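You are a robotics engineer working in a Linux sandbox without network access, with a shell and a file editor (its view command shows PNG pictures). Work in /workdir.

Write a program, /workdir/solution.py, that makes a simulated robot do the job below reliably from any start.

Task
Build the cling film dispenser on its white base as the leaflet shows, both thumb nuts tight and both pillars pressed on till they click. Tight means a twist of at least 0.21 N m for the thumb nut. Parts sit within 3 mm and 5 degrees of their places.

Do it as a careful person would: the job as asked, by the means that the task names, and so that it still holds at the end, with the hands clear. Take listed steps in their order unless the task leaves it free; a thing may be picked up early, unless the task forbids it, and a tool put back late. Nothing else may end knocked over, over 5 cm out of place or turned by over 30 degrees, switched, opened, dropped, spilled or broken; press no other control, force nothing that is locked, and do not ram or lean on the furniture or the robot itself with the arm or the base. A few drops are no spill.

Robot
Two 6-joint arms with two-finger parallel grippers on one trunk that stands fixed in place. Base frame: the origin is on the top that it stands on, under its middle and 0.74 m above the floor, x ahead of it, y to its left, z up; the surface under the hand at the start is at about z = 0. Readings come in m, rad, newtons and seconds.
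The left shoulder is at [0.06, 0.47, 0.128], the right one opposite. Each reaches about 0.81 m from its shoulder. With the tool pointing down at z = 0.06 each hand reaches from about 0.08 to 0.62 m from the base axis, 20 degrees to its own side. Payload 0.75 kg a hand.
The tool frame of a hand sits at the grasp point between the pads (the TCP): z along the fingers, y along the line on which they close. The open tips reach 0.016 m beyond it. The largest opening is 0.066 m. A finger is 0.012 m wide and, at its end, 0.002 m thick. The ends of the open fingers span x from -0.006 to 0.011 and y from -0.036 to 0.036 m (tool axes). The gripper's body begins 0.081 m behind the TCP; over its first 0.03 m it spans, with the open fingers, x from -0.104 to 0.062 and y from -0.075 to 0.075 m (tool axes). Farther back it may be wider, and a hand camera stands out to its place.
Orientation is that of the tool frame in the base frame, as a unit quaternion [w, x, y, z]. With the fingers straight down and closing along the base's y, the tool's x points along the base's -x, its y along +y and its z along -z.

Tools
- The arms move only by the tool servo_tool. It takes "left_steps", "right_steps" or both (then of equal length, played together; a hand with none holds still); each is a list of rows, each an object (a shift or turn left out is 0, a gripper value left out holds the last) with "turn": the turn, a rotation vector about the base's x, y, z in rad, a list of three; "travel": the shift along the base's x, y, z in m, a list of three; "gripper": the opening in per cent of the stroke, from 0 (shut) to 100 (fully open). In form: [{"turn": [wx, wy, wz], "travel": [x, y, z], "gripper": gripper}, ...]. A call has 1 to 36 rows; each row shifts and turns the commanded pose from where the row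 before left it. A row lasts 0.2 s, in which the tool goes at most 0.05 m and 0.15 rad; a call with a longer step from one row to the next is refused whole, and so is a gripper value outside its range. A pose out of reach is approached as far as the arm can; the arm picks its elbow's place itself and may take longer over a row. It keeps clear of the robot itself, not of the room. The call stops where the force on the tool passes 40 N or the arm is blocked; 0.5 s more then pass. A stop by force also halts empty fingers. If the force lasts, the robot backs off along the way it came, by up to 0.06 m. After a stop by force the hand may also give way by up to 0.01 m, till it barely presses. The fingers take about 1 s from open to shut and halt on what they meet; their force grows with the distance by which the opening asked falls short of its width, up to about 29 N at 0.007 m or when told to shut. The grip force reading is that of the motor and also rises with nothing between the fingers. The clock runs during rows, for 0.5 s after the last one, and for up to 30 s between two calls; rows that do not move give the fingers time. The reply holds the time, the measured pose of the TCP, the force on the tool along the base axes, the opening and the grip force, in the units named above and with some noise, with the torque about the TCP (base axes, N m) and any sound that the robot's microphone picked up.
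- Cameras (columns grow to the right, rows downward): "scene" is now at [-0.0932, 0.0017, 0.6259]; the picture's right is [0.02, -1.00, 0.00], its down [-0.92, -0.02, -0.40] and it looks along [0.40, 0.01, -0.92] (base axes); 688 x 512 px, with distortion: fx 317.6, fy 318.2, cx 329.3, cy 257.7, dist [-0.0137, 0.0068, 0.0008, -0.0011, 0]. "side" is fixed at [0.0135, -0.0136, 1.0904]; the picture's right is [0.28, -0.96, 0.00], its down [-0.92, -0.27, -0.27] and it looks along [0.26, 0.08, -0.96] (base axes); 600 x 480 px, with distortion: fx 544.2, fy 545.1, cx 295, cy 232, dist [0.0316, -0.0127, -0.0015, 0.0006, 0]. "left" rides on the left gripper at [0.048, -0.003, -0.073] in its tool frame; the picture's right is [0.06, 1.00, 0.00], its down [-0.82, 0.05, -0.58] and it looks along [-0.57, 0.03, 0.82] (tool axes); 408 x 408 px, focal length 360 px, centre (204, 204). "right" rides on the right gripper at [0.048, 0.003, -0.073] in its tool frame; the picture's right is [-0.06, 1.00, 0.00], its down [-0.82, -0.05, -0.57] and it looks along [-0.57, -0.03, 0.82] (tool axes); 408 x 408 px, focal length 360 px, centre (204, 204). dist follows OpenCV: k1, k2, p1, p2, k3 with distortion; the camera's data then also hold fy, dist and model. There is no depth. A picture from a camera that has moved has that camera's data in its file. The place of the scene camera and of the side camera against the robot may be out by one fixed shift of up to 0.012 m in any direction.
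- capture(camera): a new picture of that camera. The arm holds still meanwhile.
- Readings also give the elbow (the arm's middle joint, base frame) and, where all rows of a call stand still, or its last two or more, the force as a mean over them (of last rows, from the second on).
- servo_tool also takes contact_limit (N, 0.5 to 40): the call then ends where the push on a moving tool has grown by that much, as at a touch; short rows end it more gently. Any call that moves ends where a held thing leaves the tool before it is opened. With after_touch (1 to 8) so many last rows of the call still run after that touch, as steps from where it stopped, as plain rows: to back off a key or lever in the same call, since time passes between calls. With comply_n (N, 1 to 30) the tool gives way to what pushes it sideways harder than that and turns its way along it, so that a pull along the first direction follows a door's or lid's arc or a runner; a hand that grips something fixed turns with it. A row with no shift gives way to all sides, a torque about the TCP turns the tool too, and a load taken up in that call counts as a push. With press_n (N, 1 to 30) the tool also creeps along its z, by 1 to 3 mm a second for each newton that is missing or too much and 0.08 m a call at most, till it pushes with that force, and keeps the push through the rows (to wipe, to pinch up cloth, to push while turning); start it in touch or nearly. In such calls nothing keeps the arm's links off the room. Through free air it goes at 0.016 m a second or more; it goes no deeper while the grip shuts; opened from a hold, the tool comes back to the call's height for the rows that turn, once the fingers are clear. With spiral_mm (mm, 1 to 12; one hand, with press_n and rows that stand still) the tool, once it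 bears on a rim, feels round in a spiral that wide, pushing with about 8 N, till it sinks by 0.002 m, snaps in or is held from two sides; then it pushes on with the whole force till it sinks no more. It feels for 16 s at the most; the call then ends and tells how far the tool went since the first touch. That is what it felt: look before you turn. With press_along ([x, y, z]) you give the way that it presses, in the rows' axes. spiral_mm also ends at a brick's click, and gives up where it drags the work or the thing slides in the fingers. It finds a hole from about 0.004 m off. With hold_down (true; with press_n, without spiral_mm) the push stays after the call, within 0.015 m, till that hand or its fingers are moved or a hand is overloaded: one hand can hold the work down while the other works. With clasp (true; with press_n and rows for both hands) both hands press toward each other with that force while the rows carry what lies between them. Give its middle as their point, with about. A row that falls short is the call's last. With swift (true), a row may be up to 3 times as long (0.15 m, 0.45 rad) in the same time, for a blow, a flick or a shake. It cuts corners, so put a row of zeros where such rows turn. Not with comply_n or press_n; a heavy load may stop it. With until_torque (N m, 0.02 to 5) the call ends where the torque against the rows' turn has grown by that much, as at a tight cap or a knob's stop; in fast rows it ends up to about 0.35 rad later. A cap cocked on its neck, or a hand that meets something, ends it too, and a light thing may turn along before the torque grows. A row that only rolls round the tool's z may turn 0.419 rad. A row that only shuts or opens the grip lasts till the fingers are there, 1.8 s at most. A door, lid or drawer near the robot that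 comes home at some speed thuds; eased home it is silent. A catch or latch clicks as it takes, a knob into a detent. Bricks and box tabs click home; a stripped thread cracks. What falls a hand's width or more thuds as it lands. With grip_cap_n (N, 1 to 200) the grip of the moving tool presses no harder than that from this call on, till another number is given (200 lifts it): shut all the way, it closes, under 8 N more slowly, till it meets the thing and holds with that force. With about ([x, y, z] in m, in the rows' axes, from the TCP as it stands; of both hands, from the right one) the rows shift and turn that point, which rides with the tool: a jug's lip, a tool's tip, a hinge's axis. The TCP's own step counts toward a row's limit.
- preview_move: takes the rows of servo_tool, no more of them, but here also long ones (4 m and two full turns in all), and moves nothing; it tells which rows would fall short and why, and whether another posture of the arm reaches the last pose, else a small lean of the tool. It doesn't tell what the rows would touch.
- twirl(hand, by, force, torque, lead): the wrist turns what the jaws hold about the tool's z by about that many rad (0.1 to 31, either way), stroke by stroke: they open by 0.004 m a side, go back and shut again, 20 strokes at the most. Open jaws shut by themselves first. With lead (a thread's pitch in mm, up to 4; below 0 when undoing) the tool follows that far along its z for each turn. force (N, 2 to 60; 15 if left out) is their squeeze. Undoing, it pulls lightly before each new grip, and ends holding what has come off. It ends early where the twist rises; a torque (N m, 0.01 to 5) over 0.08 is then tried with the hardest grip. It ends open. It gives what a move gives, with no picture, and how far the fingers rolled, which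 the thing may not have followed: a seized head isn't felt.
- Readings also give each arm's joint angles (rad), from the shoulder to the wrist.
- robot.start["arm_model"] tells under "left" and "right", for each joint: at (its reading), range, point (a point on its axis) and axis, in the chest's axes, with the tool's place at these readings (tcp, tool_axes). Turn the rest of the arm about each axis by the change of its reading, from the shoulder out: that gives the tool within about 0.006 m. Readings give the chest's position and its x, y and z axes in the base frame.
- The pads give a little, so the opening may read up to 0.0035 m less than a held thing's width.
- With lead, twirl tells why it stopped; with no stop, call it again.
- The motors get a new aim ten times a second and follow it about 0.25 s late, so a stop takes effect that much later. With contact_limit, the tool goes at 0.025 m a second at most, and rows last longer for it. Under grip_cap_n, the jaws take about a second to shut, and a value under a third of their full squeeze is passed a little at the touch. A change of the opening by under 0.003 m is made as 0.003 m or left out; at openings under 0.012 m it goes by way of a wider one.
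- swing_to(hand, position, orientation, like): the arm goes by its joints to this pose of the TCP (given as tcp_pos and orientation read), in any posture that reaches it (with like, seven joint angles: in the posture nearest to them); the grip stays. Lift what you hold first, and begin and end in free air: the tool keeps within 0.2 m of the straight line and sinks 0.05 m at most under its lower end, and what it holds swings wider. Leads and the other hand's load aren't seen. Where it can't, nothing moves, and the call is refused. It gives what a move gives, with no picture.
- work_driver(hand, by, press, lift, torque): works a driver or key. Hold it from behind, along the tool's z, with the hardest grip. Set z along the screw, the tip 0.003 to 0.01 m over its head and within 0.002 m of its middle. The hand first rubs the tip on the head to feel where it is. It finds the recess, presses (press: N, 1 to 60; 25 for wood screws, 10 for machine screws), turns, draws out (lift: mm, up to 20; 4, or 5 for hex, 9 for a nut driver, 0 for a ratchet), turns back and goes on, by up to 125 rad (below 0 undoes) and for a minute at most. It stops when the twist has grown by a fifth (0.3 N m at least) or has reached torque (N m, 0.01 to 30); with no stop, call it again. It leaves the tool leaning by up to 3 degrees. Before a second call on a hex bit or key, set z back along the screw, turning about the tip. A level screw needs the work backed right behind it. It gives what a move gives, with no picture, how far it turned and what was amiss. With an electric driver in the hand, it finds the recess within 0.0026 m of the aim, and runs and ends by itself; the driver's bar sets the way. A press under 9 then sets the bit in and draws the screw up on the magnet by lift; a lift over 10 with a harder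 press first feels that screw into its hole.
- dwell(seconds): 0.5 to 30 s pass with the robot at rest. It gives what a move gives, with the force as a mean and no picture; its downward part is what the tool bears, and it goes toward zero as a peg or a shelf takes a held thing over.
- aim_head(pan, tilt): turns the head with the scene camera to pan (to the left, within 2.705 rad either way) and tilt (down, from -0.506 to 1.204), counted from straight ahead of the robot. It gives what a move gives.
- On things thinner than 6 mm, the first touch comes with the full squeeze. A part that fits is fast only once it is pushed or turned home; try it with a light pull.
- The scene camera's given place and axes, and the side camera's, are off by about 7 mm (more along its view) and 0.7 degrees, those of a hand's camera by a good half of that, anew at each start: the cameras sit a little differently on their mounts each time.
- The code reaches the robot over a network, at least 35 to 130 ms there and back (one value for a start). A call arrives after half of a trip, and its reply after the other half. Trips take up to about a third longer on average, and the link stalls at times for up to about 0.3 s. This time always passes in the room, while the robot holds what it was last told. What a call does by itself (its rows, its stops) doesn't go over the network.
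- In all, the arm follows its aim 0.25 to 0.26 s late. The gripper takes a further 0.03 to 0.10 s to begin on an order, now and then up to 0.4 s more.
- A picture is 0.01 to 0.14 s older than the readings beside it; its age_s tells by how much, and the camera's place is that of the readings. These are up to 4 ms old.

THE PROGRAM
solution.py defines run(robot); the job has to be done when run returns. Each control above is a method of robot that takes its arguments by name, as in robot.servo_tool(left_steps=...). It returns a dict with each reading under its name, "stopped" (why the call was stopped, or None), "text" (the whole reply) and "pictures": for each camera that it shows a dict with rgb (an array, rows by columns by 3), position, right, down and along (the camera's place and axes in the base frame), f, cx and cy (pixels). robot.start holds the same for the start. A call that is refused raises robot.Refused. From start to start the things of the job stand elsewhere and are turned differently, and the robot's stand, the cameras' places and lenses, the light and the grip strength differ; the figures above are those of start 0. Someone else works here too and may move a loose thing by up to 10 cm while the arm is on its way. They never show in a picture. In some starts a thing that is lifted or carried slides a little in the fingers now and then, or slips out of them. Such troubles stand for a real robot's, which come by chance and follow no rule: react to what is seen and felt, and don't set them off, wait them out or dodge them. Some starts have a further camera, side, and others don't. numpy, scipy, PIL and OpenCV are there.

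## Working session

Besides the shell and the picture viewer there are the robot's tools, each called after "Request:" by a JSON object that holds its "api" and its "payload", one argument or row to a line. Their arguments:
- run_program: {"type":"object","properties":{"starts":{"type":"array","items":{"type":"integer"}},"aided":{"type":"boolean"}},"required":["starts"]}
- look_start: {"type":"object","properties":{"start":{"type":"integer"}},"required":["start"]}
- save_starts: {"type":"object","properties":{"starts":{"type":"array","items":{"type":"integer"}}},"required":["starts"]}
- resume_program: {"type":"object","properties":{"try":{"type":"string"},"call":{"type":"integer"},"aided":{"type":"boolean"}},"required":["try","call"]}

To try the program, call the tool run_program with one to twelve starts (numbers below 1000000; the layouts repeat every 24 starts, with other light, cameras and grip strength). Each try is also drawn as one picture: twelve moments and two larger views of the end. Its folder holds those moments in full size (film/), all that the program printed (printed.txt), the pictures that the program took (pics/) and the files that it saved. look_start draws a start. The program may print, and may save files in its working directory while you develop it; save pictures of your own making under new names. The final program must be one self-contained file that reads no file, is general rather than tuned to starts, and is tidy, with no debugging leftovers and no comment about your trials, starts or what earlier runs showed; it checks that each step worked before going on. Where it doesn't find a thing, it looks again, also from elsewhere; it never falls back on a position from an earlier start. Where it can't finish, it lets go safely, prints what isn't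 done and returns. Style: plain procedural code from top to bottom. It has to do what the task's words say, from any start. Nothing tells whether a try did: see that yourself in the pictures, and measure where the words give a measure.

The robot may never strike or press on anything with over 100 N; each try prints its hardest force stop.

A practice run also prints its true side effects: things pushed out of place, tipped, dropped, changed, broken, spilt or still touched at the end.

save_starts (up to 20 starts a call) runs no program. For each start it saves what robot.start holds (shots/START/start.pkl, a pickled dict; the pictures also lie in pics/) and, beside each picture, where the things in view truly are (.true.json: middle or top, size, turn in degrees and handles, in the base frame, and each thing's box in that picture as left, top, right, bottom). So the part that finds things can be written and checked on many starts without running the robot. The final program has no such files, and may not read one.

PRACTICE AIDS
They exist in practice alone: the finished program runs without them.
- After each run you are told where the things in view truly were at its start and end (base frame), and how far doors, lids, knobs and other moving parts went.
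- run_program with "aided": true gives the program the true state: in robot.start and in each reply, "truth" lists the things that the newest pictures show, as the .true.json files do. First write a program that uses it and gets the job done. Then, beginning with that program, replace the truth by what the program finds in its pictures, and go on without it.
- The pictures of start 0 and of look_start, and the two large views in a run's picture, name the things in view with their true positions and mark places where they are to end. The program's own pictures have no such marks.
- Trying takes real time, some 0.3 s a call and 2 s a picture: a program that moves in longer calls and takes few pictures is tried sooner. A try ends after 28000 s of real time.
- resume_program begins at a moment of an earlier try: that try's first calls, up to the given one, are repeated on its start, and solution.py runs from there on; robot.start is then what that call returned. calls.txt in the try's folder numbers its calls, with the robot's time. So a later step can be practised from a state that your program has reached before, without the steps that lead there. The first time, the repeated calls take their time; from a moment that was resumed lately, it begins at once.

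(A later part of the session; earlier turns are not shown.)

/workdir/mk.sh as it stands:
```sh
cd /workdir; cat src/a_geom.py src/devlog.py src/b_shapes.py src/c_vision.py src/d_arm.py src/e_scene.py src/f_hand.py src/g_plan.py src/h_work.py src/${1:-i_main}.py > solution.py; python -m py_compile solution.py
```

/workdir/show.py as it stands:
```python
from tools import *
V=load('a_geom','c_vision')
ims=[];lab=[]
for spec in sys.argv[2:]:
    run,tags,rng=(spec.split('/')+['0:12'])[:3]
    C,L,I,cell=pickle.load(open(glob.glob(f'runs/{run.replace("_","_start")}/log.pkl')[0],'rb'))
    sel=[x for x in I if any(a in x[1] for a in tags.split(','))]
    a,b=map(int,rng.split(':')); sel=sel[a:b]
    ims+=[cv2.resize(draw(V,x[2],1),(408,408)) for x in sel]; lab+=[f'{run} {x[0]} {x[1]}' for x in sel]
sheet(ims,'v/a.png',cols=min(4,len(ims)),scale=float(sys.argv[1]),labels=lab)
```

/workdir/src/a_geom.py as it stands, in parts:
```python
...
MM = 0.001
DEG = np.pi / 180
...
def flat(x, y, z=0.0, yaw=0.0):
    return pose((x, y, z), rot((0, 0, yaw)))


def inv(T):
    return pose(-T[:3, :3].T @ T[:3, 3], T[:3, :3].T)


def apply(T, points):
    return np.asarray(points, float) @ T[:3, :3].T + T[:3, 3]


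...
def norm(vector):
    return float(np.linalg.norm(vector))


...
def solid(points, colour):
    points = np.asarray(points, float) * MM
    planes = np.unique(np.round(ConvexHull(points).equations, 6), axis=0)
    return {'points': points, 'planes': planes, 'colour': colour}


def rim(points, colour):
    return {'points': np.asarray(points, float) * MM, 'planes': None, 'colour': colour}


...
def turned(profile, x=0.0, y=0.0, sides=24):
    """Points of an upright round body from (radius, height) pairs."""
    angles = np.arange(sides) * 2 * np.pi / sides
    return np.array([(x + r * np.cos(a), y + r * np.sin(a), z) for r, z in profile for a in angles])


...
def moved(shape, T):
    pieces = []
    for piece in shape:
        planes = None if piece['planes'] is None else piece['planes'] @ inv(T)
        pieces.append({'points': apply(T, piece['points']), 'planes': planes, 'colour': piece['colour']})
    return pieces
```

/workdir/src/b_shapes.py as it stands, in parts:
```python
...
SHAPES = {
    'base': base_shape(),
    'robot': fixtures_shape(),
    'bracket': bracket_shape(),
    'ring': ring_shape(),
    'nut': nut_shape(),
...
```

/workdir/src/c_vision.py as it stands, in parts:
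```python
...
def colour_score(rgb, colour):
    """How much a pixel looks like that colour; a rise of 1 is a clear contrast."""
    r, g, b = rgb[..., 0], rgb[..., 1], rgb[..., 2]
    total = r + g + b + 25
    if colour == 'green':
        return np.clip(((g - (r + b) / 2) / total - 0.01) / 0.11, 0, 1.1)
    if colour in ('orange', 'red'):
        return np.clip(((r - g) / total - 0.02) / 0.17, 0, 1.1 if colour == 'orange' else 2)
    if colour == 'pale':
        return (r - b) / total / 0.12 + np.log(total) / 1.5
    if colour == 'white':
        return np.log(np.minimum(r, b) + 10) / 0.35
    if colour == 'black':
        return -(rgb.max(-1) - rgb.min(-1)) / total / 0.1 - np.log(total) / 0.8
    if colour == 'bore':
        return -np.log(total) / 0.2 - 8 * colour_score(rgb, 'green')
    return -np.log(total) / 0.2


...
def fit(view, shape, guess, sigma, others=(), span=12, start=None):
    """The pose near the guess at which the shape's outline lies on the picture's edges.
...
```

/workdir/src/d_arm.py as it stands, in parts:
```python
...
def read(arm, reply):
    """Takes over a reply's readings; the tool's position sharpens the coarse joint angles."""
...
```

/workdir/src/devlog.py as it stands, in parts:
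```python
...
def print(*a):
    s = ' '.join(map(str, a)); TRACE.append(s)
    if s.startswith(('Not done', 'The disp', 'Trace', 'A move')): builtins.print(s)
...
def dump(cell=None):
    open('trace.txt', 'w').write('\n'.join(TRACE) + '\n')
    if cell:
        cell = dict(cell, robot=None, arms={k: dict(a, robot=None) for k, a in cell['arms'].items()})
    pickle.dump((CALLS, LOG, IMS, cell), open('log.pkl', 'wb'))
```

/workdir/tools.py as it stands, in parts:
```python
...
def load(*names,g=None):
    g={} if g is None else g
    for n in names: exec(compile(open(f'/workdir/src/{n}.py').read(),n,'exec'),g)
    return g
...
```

View /workdir/v/a.png

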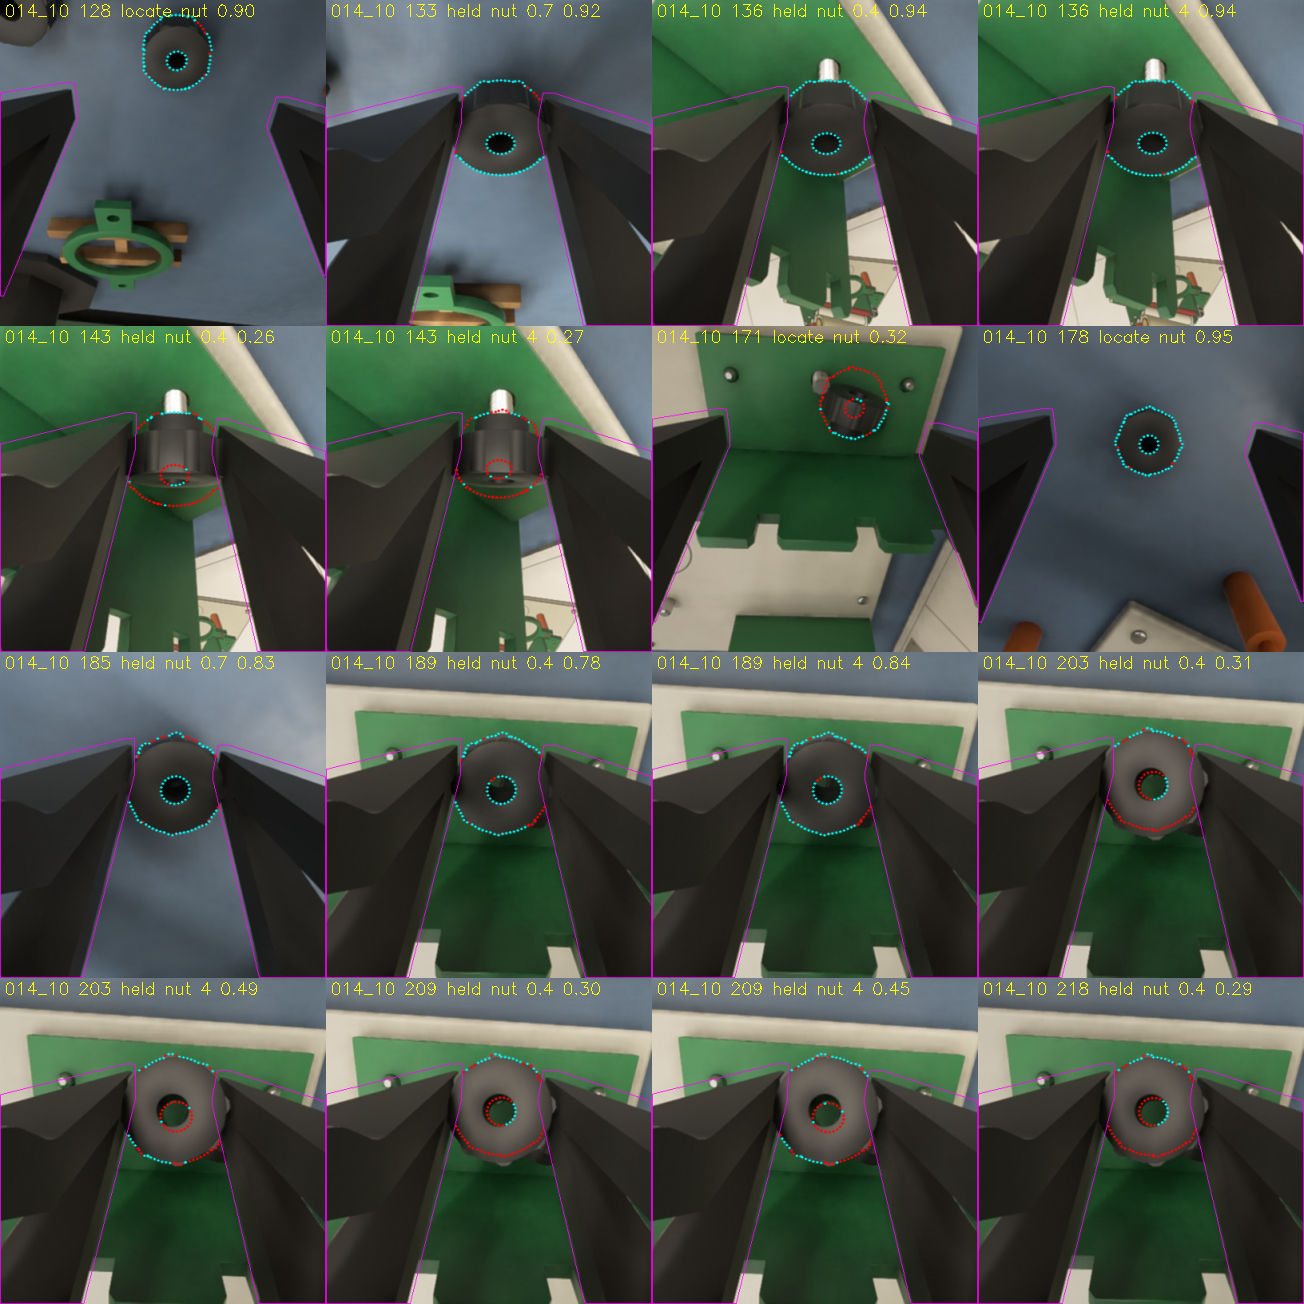

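```bash
cd /workdir; cat > an18.py <<'E'
from tools import *
V=load('a_geom','b_shapes','c_vision'); globals().update(V)
np.set_printoptions(precision=1,suppress=True,linewidth=200)
NM={'side bracket':'bracket','cup ring':'ring','thumb nut':'nut','guide rod':'rod','narrow film roll':'film'}
CEN={'bracket':(0,.03,.039),'ring':(0,0,.004),'nut':(0,0,.0095),'pillar':(0,0,.029)}
def things(r):
    t=r.get('truth',[]); return t['things'] if isinstance(t,dict) else t
if __name__=='__main__':
  for run in sorted(glob.glob('runs/%s_start*'%sys.argv[1])):
    C,L,I,cell=pickle.load(open(run+'/log.pkl','rb'))
    y0=round(cell['base'][1,3]/.05)*.05; E=flat(.3095,y0,.01)@inv(cell['base'])
    o=run[-8:]+' '
    for c,tag,v in I:
        w=tag.split()
        if w[0]=='held' and w[2]=='0.4' and w[1] in sys.argv[2] and 'last' in v:
            p=apply(E@v['last'][6],CEN.get(w[1],(0,0,0)))
            tr=[t for t in things(C[c][2]) if NM.get(t['name'],t['name'])==w[1]]
            if not tr: continue
            t=min(tr,key=lambda t:norm(t['centre']-p))
            o+='%d%s%s t%d | '%(c,w[1][0],(t['centre']-p)*1000,t['tilt'])
    print(o)
E
python an18.py 014 nut; for s in 3 4 7 8 9 11 12 13 14 15 16; do grep -v relay runs/014_start$s/trace.txt | awk '/^carry.*nut/{f=1} /stroke/{f=0} f' | grep -E "lower 10|base" | cut -c1-48 | tr '\n' ' ' | tr -s ' '; echo; done
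```

```text
_start10 136n[ 1.3 -0.7 -0.2] t1 | 143n[-0.9  0.7  1.6] t34 | 189n[-0.4 -0.8 -1.7] t1 | 203n[ 0.1 -1.6  6.4] t22 | 209n[-0.1 -1.   5.4] t22 | 218n[ 0.2 -0.7  5.6] t21 | 225n[-0.1 -0.9  6. ] t21 | 233n[-0.3 -1.   6.6] t21 | 235n[ 1.  -1.  -1.7] t13 | 
_start11 128n[-0.6 -0.8 -1.9] t0 | 132n[-0.4 -0.1 -1.5] t0 | 315n[-0.3  0.8 -1.1] t0 | 319n[-0.2  0.7 -1.2] t0 | 
_start12 114n[ 0.6  1.8 -1.4] t0 | 118n[-0.   1.5 -0.9] t0 | 134n[-0.3 -1.4 -0.9] t0 | 139n[-0.1 -0.9 -0.6] t0 | 310n[ 1.1  1.4 -1.4] t0 | 314n[ 0.3  1.1 -1. ] t0 | 
_start13 115n[ 0.   1.1 -1.8] t0 | 118n[-0.5  1.1 -0.8] t0 | 133n[ 0.2 -1.3 -0.7] t0 | 139n[ 0.1 -1.  -0.7] t0 | 305n[ 0.4  1.4 -1.6] t0 | 310n[ 0.2  1.1 -1.1] t0 | 
_start14 138n[ 0.1  0.9 -1.9] t0 | 143n[-0.2  0.5 -1.5] t0 | 322n[ 0.6  1.3 -1.8] t0 | 328n[ 0.1  0.7 -1.4] t0 | 
_start15 149n[ 0.1  1.1 -1.7] t1 | 155n[-0.3  0.9 -0.9] t0 | 170n[ 0.2 -0.7 -1. ] t0 | 177n[ 0.1 -0.7 -1.1] t0 | 360n[-0.3  1.2 -1.1] t1 | 367n[ 0.   0.9 -0.7] t0 | 
_start16 105n[ 0.2  1.7 -2.6] t0 | 113n[ 0.   1.6 -2. ] t0 | 119n[ 0.   1.6 -1.7] t0 | 124n[-0.   1.9 -1.9] t1 | 127n[-0.   1.2 -1.2] t0 | 144n[ 0.2 -1.6 -0.7] t1 | 148n[ 0.4 -1.  -0.6] t0 | 306n[ 0.3  2.1 -0.8] t1 | 315n[-0.1  0.8  0.3] t0 | 
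4_start3 138n[-0.3 -1.  -0.9] t1 | 144n[-0.5 -0.4 -1.4] t0 | 324n[ 0.6  1.  -0.9] t1 | 331n[ 0.3  0.7 -1.2] t0 | 
4_start4 123n[-0.6 -1.1 -1.7] t1 | 130n[-0.5 -0.3 -1.3] t0 | 310n[-0.2  0.6 -1.5] t0 | 318n[ 0.6  0.8 -1.5] t0 | 
4_start7 120n[ 0.6  1.1 -1.4] t0 | 130n[ 0.6  1.  -1.1] t0 | 145n[-0.2 -0.5 -0.9] t0 | 150n[ 0.1 -0.7 -0.6] t0 | 301n[ 0.2  1.1 -1.1] t0 | 303n[ 0.5  0.3 -0.9] t2 | 307n[ 0.4  0.5 -0.5] t0 | 
4_start8 119n[-0.5  0.5 -1.6] t0 | 123n[ 0.   1.  -1.2] t0 | 310n[ 0.2  1.3 -0.8] t0 | 315n[-0.5 -0.4 -0.5] t12 | 318n[-0.2 -0.   0.5] t2 | 325n[-0.1  0.5  0.2] t0 | 
4_start9 130n[-0.2 -1.  -1.4] t1 | 138n[-0.3 -0.3 -0.9] t0 | 288n[ 0.1  0.6 -0.8] t1 | 293n[ 0.1  0.5 -1. ] t0 | 
 base left 0.94 [ 0.66 0.66 -0.91] [-0. -0.0 lower 10.2 [ 0.47 -0.26 9.75] [0.24 0.16 0.0 base right 0.89 [-0.35 -0.2 0.07] [ 0.02 -0. lower 10.2 [ 0.11 -0.77 9.56] [-0.16 -0.05 - 
 base left 0.89 [-0.22 0.7 1.26] [-0.09 -0.1 lower 10.2 [0.15 0.62 8.64] [0.2 0.04 0.13] base right 0.87 [ 0.17 -0.41 0.21] [ 0.09 0. lower 10.2 [-0.49 -1.01 9.17] [-0.16 -0.04 - 
 base left 0.89 [-0.36 0.4 0.03] [-0.11 -0.1 lower 10.2 [-0.13 0.33 9.35] [ 0.04 0.04 - base right 0.87 [-0.43 -0.64 0.34] [-0.04 -0. base right 0.88 [-0.29 -0.47 0.56] [ 0.05 -0. lower 10.2 [-0.42 -0.38 8.15] [-0.33 0.17 
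 base left 0.74 [-0.07 -0.05 -0.05] [ 0.03 -0. lower 10.2 [ 0.16 -0.83 9.3 ] [-0.1 0.2 0. base right 0.85 [-0.25 -0.56 0.57] [ 0.07 -0. lower 10.2 [ 0.82 1.38 13.99] [ 0.24 -0.12 base right 0.67 [-0.72 0. 0.13] [-0. -0. lower 10.2 [ 0.06 -0.58 10.71] [ 0.28 -0.11 - 
 base left 0.96 [0.2 0.7 0.22] [-0. 0.02 lower 10.2 [0.24 0.25 8.48] [0.46 0.17 0.01] base right 0.86 [ 0.04 -0.58 0.25] [ 0.08 -0. lower 10.2 [ 0.05 -0.14 9.45] [-0.15 0.24 
 base left 0.94 [0.17 0.59 1.31] [-0.16 -0.04 lower 10.2 [0.21 0.58 9.05] [0.17 0.11 0.01] base right 0.91 [-0.41 -0.55 0.71] [ 0.07 -0. lower 10.2 [ 0.03 -0.36 9.99] [-0.1 0.01 
 base left 0.89 [-0.39 0.37 0.3 ] [-0.04 -0.1 lower 10.2 [ 0.6 -0.06 13.08] [-0.08 0.02 - base right 0.87 [-0.18 -0.68 0.45] [ 0.18 0. lower 10.2 [-0.11 -0.37 9.31] [-0.21 0.08 
 base left 0.87 [-0.92 0.62 -0.14] [ 0.07 -0.4 lower 10.2 [ 0.31 0.4 10.74] [-0.16 -0.02 base right 0.94 [ 1.76 -0.73 -1.73] [0.08 0.19 lower 10.2 [ 0.08 -0.57 10.15] [0. 0.03 0. 
 base left 0.78 [-0.08 -0.3 0.89] [ 0.06 -0.0 lower 10.2 [-0.26 -0.33 10.84] [-0.04 0.08 base right 0.89 [-0.14 -1.03 -0.2 ] [0.04 0. lower 10.2 [-0.04 -0.44 8.84] [-0.39 0.16 
 base left 0.92 [-0.18 0.07 0.48] [ 0.01 -0.1 lower 10.2 [-0.07 0.34 10.49] [0.11 0.08 0. base right 0.85 [-0.6 -0.82 0.61] [ 0.16 -0. lower 10.2 [-0.3 -1.06 9.94] [-0. -0.13 
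 base left 0.96 [ 1.93 -0.29 -2.97] [-0.15 0.0 lower 10.2 [0.41 0.65 9.77] [0.25 0.17 0.04] base right 0.87 [-0.31 -0.94 0.74] [ 0.17 -0. lower 10.2 [ 0.25 0.24 10.88] [-0.12 0.01 - 
```

```bash
cd /workdir; python - <<'E'
s=open('src/c_vision.py').read().replace("    if colour == 'bore':\n        return -np.log","    if colour in ('bore', 'grey'):\n        return -np.log"); open('src/c_vision.py','w').write(s)
E
cat > an19.py <<'E'
from an18 import *
W=load('a_geom','b_shapes','c_vision','d_arm','e_scene','f_hand','g_plan','h_work','i_main',g={'LOG':[]})
R={}
for run in sorted(glob.glob('runs/%s_start*'%sys.argv[1])):
    C,L,I,cell=pickle.load(open(run+'/log.pkl','rb')); B=cell['base']
    y0=round(B[1,3]/.05)*.05; E=flat(.3095,y0,.01)@inv(B)
    bases={c for c,tag,v in I if tag.startswith('base')}
    for c,tag,v in I:
        w=tag.split()
        if w[0]=='held' and w[2]=='0.4' and c in bases and 'last' in v and float(w[3])>.6:
            v['rgb']=v['rgb'].astype(np.float32); Th=v['last'][6]; k=w[1]
            p=apply(E@Th,CEN.get(k,(0,0,0)))
            al=things(C[c][2]); tr=[t for t in al if NM.get(t['name'],t['name'])==k]
            if not tr: continue
            t=min(tr,key=lambda t:norm(t['centre']-p))
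            built=[{'kind':kk,'T':B@s} for n,kk,s in W['job_steps']() if any(NM.get(a['name'],a['name'])==kk and norm(a['centre']-apply(E@B@s,CEN.get(kk,(0,0,0))))<.004 for a in al)]
            if k!='bracket': built+=[{'kind':kk,'T':B@s} for n,kk,s in W['job_steps']()[:2]]
            oth=W['solids'](built+[{'kind':k,'T':Th}])
            side=C[c][1]['camera']; u=Th[:2,3]-(.06,.47 if side=='left' else -.47); u/=norm(u); M=np.array([[u[0],u[1],0],[-u[1],u[0],0],[0,0,1]])
            row=[M@(t['centre']-p)*1000]
            for st,sr in ((1.2,.002),(1.2,.006)):
                F,share,_=fit(v,SHAPES['base'],B,[st*MM]*2+[1*MM]+[sr]*3,oth,span=8)
                d=apply(F@inv(B),Th[:3,3])-Th[:3,3]
                row.append(M@(t['centre']-p+d)*1000)
            R.setdefault(k,[]).append(np.r_[np.concatenate(row),share*10])
for k,r in R.items():
    r=np.array(r); print(k,len(r)); print('  mean',r.mean(0)); print('  sd  ',r.std(0)); print('  max ',np.abs(r).max(0), 'min share',r[:,-1].min())
E
python an19.py 014
```

```text
bracket 36
  mean [ 0.1  0.2  0.9 -0.   0.2  0.8 -0.   0.2  0.8  4.9]
  sd   [0.5 0.9 1.8 0.5 0.8 1.9 0.5 0.9 1.9 4.1]
  max  [ 1.7  3.1  4.2  1.6  3.1  4.5  1.6  3.1  4.5 10. ] min share 0.0
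nut 34
  mean [ 0.9  0.  -1.3  0.6  0.  -1.3  0.7  0.1 -1.3  8.9]
  sd   [0.7 0.7 0.6 0.7 0.5 0.5 0.7 0.6 0.5 0.8]
  max  [1.9 1.4 2.6 2.1 1.1 2.3 2.1 1.6 2.5 9.8] min share 6.2
pillar 20
  mean [-0.4  0.1  0.9 -0.6  0.3  0.8 -0.6  0.3  0.8  8.5]
  sd   [0.5 0.5 0.6 0.6 0.6 0.5 0.6 0.6 0.5 1.3]
  max  [1.  1.  2.2 1.5 1.1 1.9 1.4 1.1 1.8 9.8] min share 5.833333333333334
ring 14
  mean [-1.1  0.2  0.4 -0.5  0.4  0.3 -0.6  0.3  0.4  9.7]
  sd   [0.7 0.4 1.  0.7 0.4 0.9 0.7 0.4 0.9 0.2]
  max  [ 2.8  0.8  2.5  2.3  1.   2.5  2.5  0.9  2.4 10. ] min share 9.411764705882353
roller 21
  mean [ 0.1 -0.3  0.3  0.1 -0.3  0.3  0.1 -0.3  0.3  0.5]
  sd   [0.4 0.4 0.4 0.4 0.4 0.4 0.4 0.4 0.4 2.1]
  max  [ 0.9  1.1  0.9  0.9  1.1  0.9  0.9  1.1  0.9 10. ] min share 0.0
rod 20
  mean [-0.  -0.5  1.4  0.  -0.7  1.4  0.  -0.7  1.4  4.5]
  sd   [0.5 0.4 0.6 0.5 0.5 0.6 0.5 0.4 0.6 4.5]
  max  [1.3 1.2 2.6 1.1 1.6 2.6 1.2 1.4 2.6 9.6] min share 0.0
film 10
  mean [ 0.3 -0.8  1.   0.3 -0.9  0.9  0.3 -0.9  1.   3.5]
  sd   [0.5 0.4 0.4 0.5 0.4 0.4 0.5 0.4 0.4 4.3]
  max  [1.4 1.5 1.6 1.4 1.7 1.7 1.4 1.7 1.7 9.4] min share 0.0
```

```bash
cd /workdir; python an18.py 014 bracket | cut -c1-330; cat > an20.py <<'E'
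from an18 import *
D=[]
for run in sorted(glob.glob('runs/014_start*')):
    C,L,I,cell=pickle.load(open(run+'/log.pkl','rb')); B=cell['base']
    y0=round(B[1,3]/.05)*.05; E=flat(.3095,y0,.01)@inv(B)
    for c,tag,v in I:
        w=tag.split()
        if len(w)>2 and w[1]=='nut' and (w[0] in('locate','seated') or w[2]=='0.4') and 'last' in v and float(w[-1])>.75:
            v['rgb']=v['rgb'].astype(np.float32); Th=v['last'][6]; p=apply(E@Th,CEN['nut'])
            tr=[t for t in things(C[c][2]) if 'nut' in t['name']]
            if not tr: continue
            t=min(tr,key=lambda t:norm(t['centre']-p))
            if t['tilt']<2 and (w[0]!='locate' or abs(t['centre'][2]-.02)<.002): D.append((w[0],v,Th,apply(inv(E),t['centre'])))
pickle.dump(D,open('nutviews.pkl','wb')); print(len(D))
E
python an20.py; cat > an21.py <<'E'
from an18 import *
np.set_printoptions(precision=2)
D=pickle.load(open('nutviews.pkl','rb'))[::2]
def nut(r,rc,rr,z0,h):
    ribs = [solid(turned([(rr, z0+.3), (rr, 18.3)], x, y, 10), 'black') for x, y, _ in turned([(rc, 0)], sides=8)]
    return [solid(turned([(r, z0), (r, 19)], sides=32), 'black'), rim(turned([(h, 19)]), 'hole')] + ribs
for P in eval(sys.argv[1]):
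    R={}
    for kind,v,Th,c in D:
        sh=nut(*P)
        T,s,_=max([fit(v,moved(sh,flat(0,0,0,t*DEG)),Th,[.004]*3+[.05,.05,.03],span=5) for t in range(0,45,9)],key=lambda e:e[1])
        R.setdefault(kind,[]).append(np.r_[(c-apply(T,CEN['nut']))@v['T'][:3,:3]*1000,np.cross(T[:3,2],(0,0,1))@v['T'][:3,0]/DEG,s])
    print(P,{k:np.mean(r,0) for k,r in R.items()},flush=True)
E
python an21.py "[(14.05,12.6,2.4,7,4.2),(14.3,12.85,2.4,7,4.2),(14.3,12.85,2.4,6,4.2)]" & python an21.py "[(14.3,12.6,2.4,7,4.2),(14.3,12.85,2.4,7,4.4),(14.5,12.85,2.4,7,4.2)]"; wait
```

```text
_start10 47b[-0.4  0.5  1. ] t0 | 55b[0. 0. 1.] t0 | 71b[ 0.9  1.1 -2.8] t1 | 79b[ 0.4 -0.3  1.2] t0 | 96b[-0.3  0.3 -6.1] t1 | 98b[-0.5  0.   2.6] t1 | 106b[-1.   0.3  3.3] t1 | 119b[-0.9  0.5  2.6] t0 | 
_start11 50b[ 0.1 -0.2  1. ] t0 | 56b[-0.  -0.   1.2] t0 | 72b[0.4 0.8 2. ] t0 | 82b[-0.  -0.1  1. ] t0 | 99b[-0.7 -0.7  1.6] t0 | 110b[-1.  -0.4  2.9] t0 | 
_start12 47b[0.2 0.2 0.5] t0 | 50b[0.3 0.3 0.8] t0 | 65b[-0.3 -0.4  2.3] t0 | 73b[0.3 0.1 1.5] t0 | 91b[-0.1  0.1  1.3] t0 | 98b[ 0.7 -0.2  1.1] t0 | 
_start13 47b[-0.1 -0.3  1.6] t0 | 52b[ 0.4 -0.4  0.8] t0 | 69b[-0.3  0.3  1.7] t0 | 77b[-0.4 -0.4  4.2] t1 | 93b[0.3 0.2 1.9] t0 | 99b[ 0.1 -0.6  1.1] t0 | 
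_start14 53b[ 0.2 -0.   1.8] t0 | 66b[ 0.1 -0.1  1. ] t0 | 82b[-1.  -0.3  2.9] t0 | 92b[-1.7  0.1  2.7] t0 | 109b[0.2 0.2 1.5] t0 | 118b[-0.5  0.3  0.8] t0 | 
_start15 46b[ 0.7 -0.1  0.1] t0 | 56b[0.8 0.4 0.5] t0 | 72b[-1.   0.   3.4] t1 | 80b[-0.6  1.7  6.3] t1 | 82b[ 2.9  1.4 -3.8] t2 | 88b[ 2.3  0.9 -3.5] t2 | 93b[ 3.2  0.7 -3.8] t2 | 95b[ 0.1 -0.6  1.1] t0 | 106b[0.3 0.  1.5] t0 | 123b[-0.2  0.3  1.4] t0 | 132b[0.3 0.  0.9] t0 | 
_start16 46b[0.7 0.2 1. ] t0 | 59b[-0.2 -0.3  0.7] t0 | 76b[ 0.4 -0.9 -4.2] t1 | 78b[-0.7  0.1  1.2] t0 | 87b[-1.2 -0.6  1.1] t0 | 
4_start3 46b[-0.2 -0.7  0.7] t0 | 57b[-0.1 -0.3  0.9] t1 | 72b[-0.1 -0.2  1.6] t0 | 83b[-0.5  0.1  1.2] t0 | 101b[-0.  -0.   0.2] t0 | 117b[ 0.1 -0.9  0.6] t0 | 
4_start4 46b[ 0.2 -0.1  0.3] t0 | 57b[ 0.3 -0.2  0.6] t0 | 73b[0.1 0.7 1.3] t0 | 79b[-0.9  0.3  2.9] t1 | 96b[-0.5 -0.4  1. ] t0 | 104b[ 0.4 -0.6  1. ] t0 | 
4_start7 49b[-0.1 -0.   1.5] t0 | 56b[-0.3 -0.4  1.3] t0 | 71b[ 0.4 -0.1  1.6] t0 | 77b[-0.5  0.1  1.8] t0 | 94b[-0.8  0.   1.7] t0 | 102b[0.3 0.3 2. ] t0 | 
4_start8 47b[-0.1  0.3  1.4] t0 | 50b[0.4 0.1 1.2] t0 | 66b[-0.   0.1  1.1] t0 | 73b[0.1 0.8 1.5] t0 | 90b[-0.1  0.3  1.4] t0 | 100b[-0.1  0.2  1.1] t0 | 
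4_start9 47b[-0.   0.3  1.1] t0 | 53b[-0.  -0.2  1.1] t0 | 74b[-0.6 -0.   1. ] t0 | 84b[-0.3 -0.2  1.3] t0 | 103b[0.5 0.  0.9] t0 | 109b[-0.  -0.1  0.8] t0 | 
88
(14.05, 12.6, 2.4, 7, 4.2) {'held': array([0.01, 0.17, 1.57, 1.09, 0.91]), 'seated': array([-0.01, -1.47,  3.94,  0.64,  0.91]), 'locate': array([-0.26, -0.4 ,  2.9 ,  0.7 ,  0.96])}
(14.3, 12.6, 2.4, 7, 4.2) {'held': array([-0.  ,  0.24,  0.53,  1.17,  0.82]), 'seated': array([-0.02, -0.98,  2.76,  0.63,  0.9 ]), 'locate': array([-0.28, -0.16,  2.07,  0.53,  0.93])}
(14.3, 12.85, 2.4, 7, 4.2) {'held': array([0.02, 0.25, 0.27, 1.19, 0.9 ]), 'seated': array([-0.03, -0.57,  1.65,  0.39,  0.91]), 'locate': array([-0.27,  0.09,  0.93,  0.73,  0.95])}
(14.3, 12.85, 2.4, 7, 4.4) {'held': array([ 0.02,  0.34, -0.02,  0.31,  0.88]), 'seated': array([-0.03, -0.49,  1.51,  0.83,  0.89]), 'locate': array([-0.26,  0.19,  0.66,  0.16,  0.95])}
(14.3, 12.85, 2.4, 6, 4.2) {'held': array([ 0.01,  0.16, -0.48,  1.82,  0.89]), 'seated': array([-0.03, -0.56,  1.39,  0.88,  0.91]), 'locate': array([-0.25,  0.07,  0.61,  1.3 ,  0.96])}
(14.5, 12.85, 2.4, 7, 4.2) {'held': array([ 0.03,  0.3 , -0.46,  1.33,  0.81]), 'seated': array([-0.04, -0.27,  0.86,  0.59,  0.9 ]), 'locate': array([-0.28,  0.25,  0.32,  0.67,  0.93])}
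```

```bash
cd /workdir; awk '/^carry left bracket/{f=1} /Done/{f=0} f' runs/014_start15/trace.txt | cut -c1-130; grep -c SLID runs/014_start*/trace.txt | tr '\n' ' ';  grep -B1 SLID runs/014_start{3,4,7,8,9,11,12,13,14,16}/trace.txt | grep fit_h | cut -c10-130; python show.py 0.8 "014_15/held bracket 0.7,held bracket 4/3:11" "014_10/held bracket 0.7,held bracket 4/6:10"
```

```text
carry left bracket cost 1.3  lean 10.0 q [ 1.13  0.67  1.05 -0.21  1.36  1.14] [ 0.9   0.32  1.64 -0.21  1.09  0.95] 63
  locate bracket 0.95 [ 1.48  1.45 -2.54] [ 0.43 -0.16  0.03] sd [0.26 0.13 0.47]
  gripped bracket w 5.6 [ 0.29  0.29 -0.23] [ 0.14 -0.02 -0.01]
   fit_held bracket 0.7 0.90 [ 0.08  0.33 -0.2 ] [-0.02  0.12 -0.02] w 5.6
   fit_held bracket 0.4 0.63 [-0.04  0.12  0.17] [-0.16 -0.14  0.05] w 5.6
   fit_held bracket 4 0.92 [0.37 0.3  1.23] [-0.34 -0.58  0.28] w 5.6
SLID 73
  base left 0.81 [-0.02 -0.34 -0.09] [-0.04 -0.02  0.03]
   lower 16.2 [-0.85 -0.8  16.24] [ 0.17 -0.05 -0.82]
   lower 7.2 [-0.42 -2.92 14.29] [-0.58 -0.5  -0.35]
   fit_held bracket 0.4 0.42 [ 0.14 -0.56 -0.03] [ 0.94  0.11 -0.89] w 5.6
   fit_held bracket 4 0.81 [  2.47  -0.81 -10.07] [ 0.77 -0.14 -0.5 ] w 5.6
SLID 81
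  base left 0.76 [ 0.09 -0.29 -0.31] [-0.02  0.01  0.  ]
   fit_held bracket 0.4 0.78 [-0.13 -0.07  0.07] [-0.01 -0.01 -0.16] w 5.6
   fit_held bracket 4 0.82 [-1.08 -0.2   0.39] [-0.19  0.73 -0.44] w 5.6
  base left 0.88 [ 0.05  0.06 -0.23] [ 0.02  0.   -0.03]
   lower 16.2 [ 0.33 -3.91 21.96] [-0.43 -0.65 -0.26]
   fit_held bracket 0.4 0.85 [ 0.01 -0.17 -0.02] [-0.16  0.45 -0.26] w 5.3
   fit_held bracket 4 0.84 [-1.2  -0.05  0.09] [-0.1   1.54 -0.48] w 5.3
  base left 0.96 [-0.28  0.01 -0.08] [-0.   -0.02  0.01]
   lower 16.2 [-0.13 -2.61 22.77] [-0.3  -0.51 -0.36]
   fit_held bracket 0.4 0.62 [0.29 0.33 1.24] [-0.17 -0.    0.37] w 5.3
   fit_held bracket 4 0.91 [-2.47  0.47  4.56] [-0.44  1.91  0.17] w 5.3
SLID 94
  base left 1.00 [-0.13 -0.13 -0.07] [-0.03 -0.03  0.03]
   fit_held bracket 0.4 0.97 [-0.04  0.05  0.71] [-0.09 -0.03  0.11] w 5.3
   fit_held bracket 4 0.97 [-0.4   0.07  1.02] [-0.14  0.18  0.07] w 5.3
  base left 0.97 [-0.14  0.15 -0.21] [-0.01 -0.    0.02]
   lower 16.2 [-0.7   1.29 15.51] [0.26 0.04 0.05]
   lower 7.2 [-0.53  0.8   6.2 ] [ 0.29  0.1  -0.01]
   lower -1.8 [-0.5   0.82 -0.71] [0.12 0.06 0.16]
   lower -3.0 [-0.4   0.8  -0.56] [ 0.13 -0.04  0.09]
   fit_held bracket 0.4 0.90 [0.15 0.1  1.11] [-0.16  0.09  0.22] w 5.3
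   fit_held bracket 4 0.92 [-0.14  0.11  1.69] [-0.27  0.26  0.19] w 5.3
  at bottom [-0.37  0.19 -1.67] [ 0.33  0.05 -0.1 ]
  seated bracket 0.97 [ 0.19 -0.43 -0.88] [-0.05  0.99  0.08] sd [0.28 0.12 0.59 1.81 8.35 1.58]
runs/014_start10/trace.txt:8 runs/014_start11/trace.txt:3 runs/014_start12/trace.txt:0 runs/014_start13/trace.txt:2 runs/014_start14/trace.txt:2 runs/014_start15/trace.txt:5 runs/014_start16/trace.txt:2 runs/014_start3/trace.txt:0 runs/014_start4/trace.txt:3 runs/014_start7/trace.txt:5 runs/014_start8/trace.txt:1 runs/014_start9/trace.txt:0 start4/trace.txt-   fit_held bracket 4 0.96 [0.13 0.3  2.89] [-0.58 -0.45  0.28] w 5.6
start4/trace.txt-   fit_held pillar 4 0.62 [ 1.2   0.39 -2.28] [ 0.09 -2.48  0.03] w 18.8
start4/trace.txt-   fit_held pillar 4 0.76 [ 0.01 -0.11  0.44] [-0.03 -2.19 -0.01] w 18.5
start7/trace.txt-   fit_held nut 4 0.74 [ 0.2   0.03 -0.2 ] [-0.02 -1.73  0.01] w 28.3
start7/trace.txt-   fit_held ring 4 0.68 [-2.62 -0.16  3.51] [ 0.05 -1.55  0.16] w 25.3
start7/trace.txt-   fit_held ring 4 0.77 [0.73 0.41 1.16] [-0.13 -3.89  0.12] w 25.3
start7/trace.txt-   fit_held ring 4 0.78 [ 2.1  -0.23 -0.88] [ 0.03 -3.73  0.03] w 25.3
start7/trace.txt-   fit_held ring 4 0.87 [ 1.92 -0.15 -1.85] [ 0.04 -2.31 -0.11] w 25.3
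start8/trace.txt-   fit_held nut 4 0.86 [-2.01 -0.04  0.28] [-0.01 10.46  0.02] w 28.3
start11/trace.txt-   fit_held bracket 4 0.94 [-0.74 -0.53  2.81] [ 0.38 -0.25 -0.24] w 5.6
start11/trace.txt-   fit_held pillar 4 0.95 [-0.24  0.01  4.67] [ 0.03  0.25 -0.  ] w 18.5
start11/trace.txt-   fit_held pillar 4 0.90 [-2.08  0.03 -1.77] [ 0.02  0.45 -0.  ] w 18.5
start13/trace.txt-   fit_held bracket 4 0.96 [-0.1   0.27  2.93] [-0.65 -0.6   0.13] w 5.5
start13/trace.txt-   fit_held film 4 0.98 [-3.69  0.11 -7.49] [-0.02  6.39 -0.18] w 57.0
start14/trace.txt-   fit_held pillar 4 0.54 [ 0.9   0.34 -1.62] [ 0.05 -2.92  0.02] w 18.6
start14/trace.txt-   fit_held roller 4 0.99 [ 0.81  0.06 -0.6 ] [ 0.06 -7.29 -0.58] w 23.1
start16/trace.txt-   fit_held bracket 4 0.95 [-0.36 -0.07  7.7 ] [-0.18  0.88  0.23] w 5.4
start16/trace.txt-   fit_held roller 4 0.92 [0.55 0.06 3.7 ] [-0.02  1.27 -0.14] w 22.8
```

View /workdir/v/a.png

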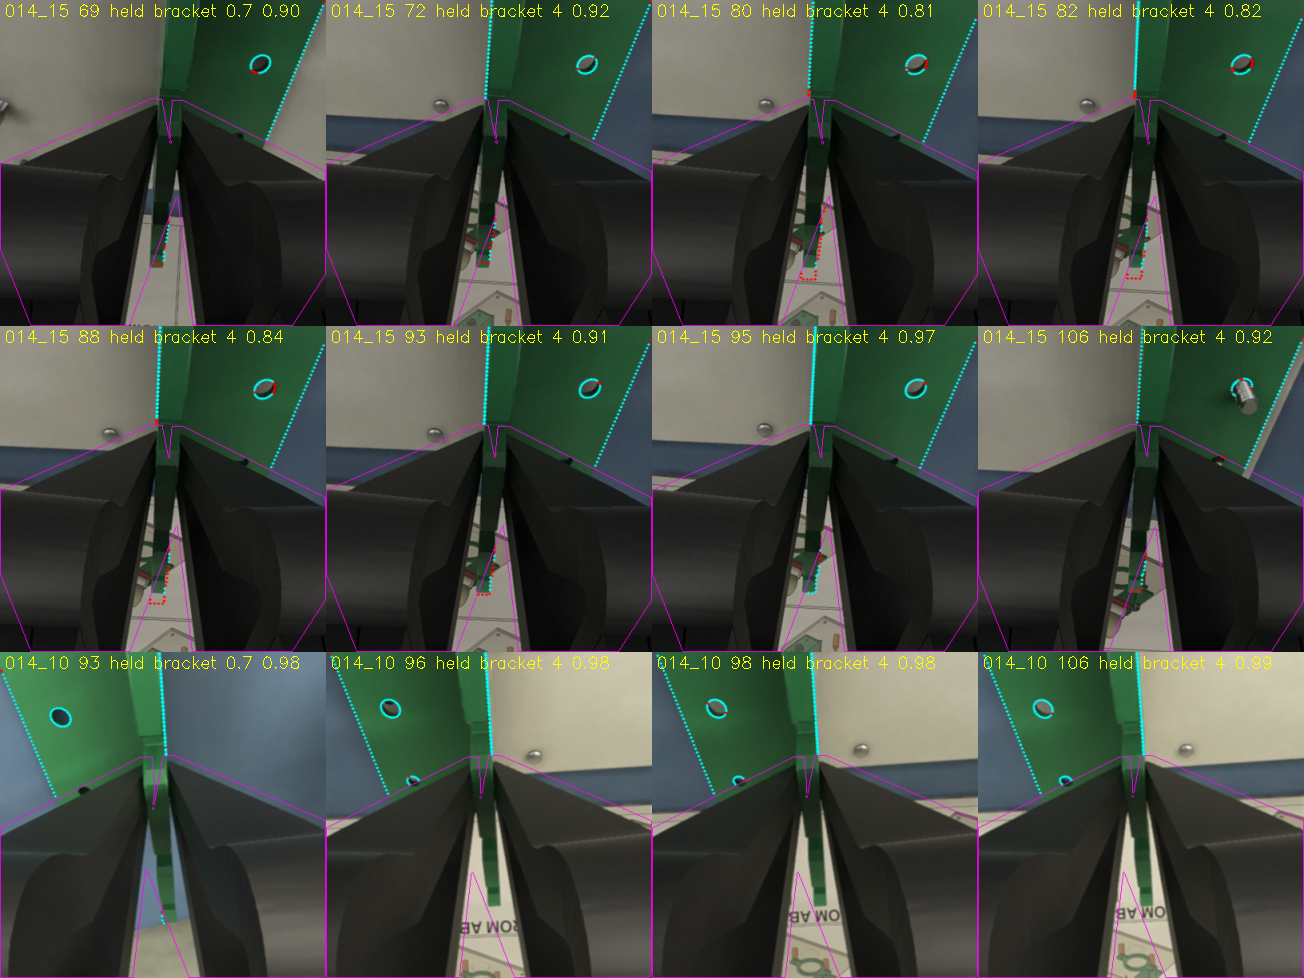

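```bash
cd /workdir; grep -E "left the tool|CARRY FAILED|NO PLAN|heard.*(thud|crack)|meet|blocked" runs/014_start*/trace.txt | grep -v STOPPED | cut -c10-170; cat runs/014_start{3,4,7,8,9,11,12,13,14,15,16}/trace.txt | grep fit_held | awk '{k=$2" "$3; n[k]++; s[k]+=$4; if(!(k in m)||$4<m[k])m[k]=$4; if($4<0.6)b[k]++} END{for(k in n)print k,n[k],s[k]/n[k],m[k],b[k]}' | sort
cat > an22.py <<'E'
from an18 import *
from scipy.optimize import least_squares
np.set_printoptions(precision=2)
D=[]
for run in sorted(glob.glob('runs/014_start*'))[1:9]:
    C,L,I,cell=pickle.load(open(run+'/log.pkl','rb')); got=set()
    for c,tag,v in I:
        w=tag.split(); side=C[c][1]['camera']
        key=(side,w[1] if w[0]=='held' else 'open')
        if (w[0]=='fingers' or (w[0]=='held' and w[2]=='0.4' and w[1] in('bracket','pillar','rod','roller'))) and key not in got:
            got.add(key); width=[C[k][2][side+'_width'] for k in range(c) if side+'_width' in C[k][2]][-1]
            D.append((key,width,dict(v,rgb=v['rgb'].astype(np.float32),T=cell['arms'][side]['camera'],hidden=v['hidden']*0)))
pickle.dump(D,open('fingerviews.pkl','wb')); print(len(D))
E
python an22.py
```

```text
start10/trace.txt:CARRY FAILED   172
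start11/trace.txt:   >> 663 servo_tool ['stopped in row 10 (left hand): the held thing left the tool; the commanded pose is now the measured one']
start11/trace.txt:CARRY FAILED   664
start11/trace.txt:   >> 704 servo_tool ['stopped in row 10 (left hand): the held thing left the tool; the commanded pose is now the measured one']
start11/trace.txt:CARRY FAILED   705
start11/trace.txt:   >> 719 servo_tool ['stopped in row 7 (left hand): the held thing left the tool; the commanded pose is now the measured one']
start11/trace.txt:CARRY FAILED   720
start13/trace.txt:   >> 539 servo_tool ['stopped in row 9 (right hand): the held thing left the tool; the commanded pose is now the measured one']
start13/trace.txt:CARRY FAILED   540
start14/trace.txt:CARRY FAILED   40
start3/trace.txt:   >> 556 servo_tool ['stopped in row 6 (right hand): the held thing left the tool; the commanded pose is now the measured one']
start3/trace.txt:CARRY FAILED   557
start4/trace.txt:   >> 695 servo_tool ["left hand out of reach, approached as far as the arm can: row 15 (row 15: the arm would meet the robot's body; short by 0
start4/trace.txt:   >> 697 servo_tool ["left hand out of reach, approached as far as the arm can: row 1 (row 1: the arm would meet the robot's body; short by 0.0
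start8/trace.txt:CARRY FAILED   296
start9/trace.txt:CARRY FAILED   62
bracket 0.4 70 0.859429 0.42 7
bracket 0.7 32 0.923437 0.57 1
bracket 4 70 0.893 0.53 4
film 0.4 21 0.921905 0.26 1
film 0.7 10 0.835 0.61 
film 4 21 0.948095 0.60 
nut 0.4 60 0.845 0.39 2
nut 0.7 27 0.874815 0.65 
nut 4 60 0.877167 0.71 
pillar 0.4 50 0.778 0.00 10
pillar 0.7 24 0.847917 0.43 3
pillar 4 50 0.8478 0.49 3
ring 0.4 27 0.775926 0.49 2
ring 0.7 12 0.783333 0.61 
ring 4 27 0.792963 0.60 
rod 0.4 40 0.965 0.93 
rod 0.7 23 0.962174 0.91 
rod 4 40 0.96725 0.94 
roller 0.4 43 0.942326 0.22 2
roller 0.7 20 0.9525 0.88 
roller 4 43 0.973023 0.88 
61
```

```bash
cd /workdir && ls && wc -l src/* && cat mk.sh
```

```text
G.pkl
G2.pkl
__pycache__
an1.py
an10.py
an11.py
an12.py
an13.py
an14.py
an15.py
an16.py
an17.py
an18.py
an19.py
an2.py
an20.py
an21.py
an22.py
an3.py
an4.py
an5.py
an6.py
an7.py
an8.py
an9.py
cams5.pkl
fingerviews.pkl
init5.pkl
mk.sh
nutviews.pkl
pics
pnp9.pkl
runs
shots
show.py
solution.py
src
src_v1
src_v2
start0
tools.py
v
   97 src/a_geom.py
   74 src/b_shapes.py
  218 src/c_vision.py
  230 src/d_arm.py
   31 src/dev.py
   21 src/devlog.py
  104 src/e_scene.py
   65 src/exp.py
  179 src/f_hand.py
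  136 src/g_plan.py
  187 src/h_work.py
  115 src/i_main.py
   33 src/kin.py
   35 src/models_dev.py
 1525 total
cd /workdir; cat src/a_geom.py src/devlog.py src/b_shapes.py src/c_vision.py src/d_arm.py src/e_scene.py src/f_hand.py src/g_plan.py src/h_work.py src/${1:-i_main}.py > solution.py; python -m py_compile solution.py
```

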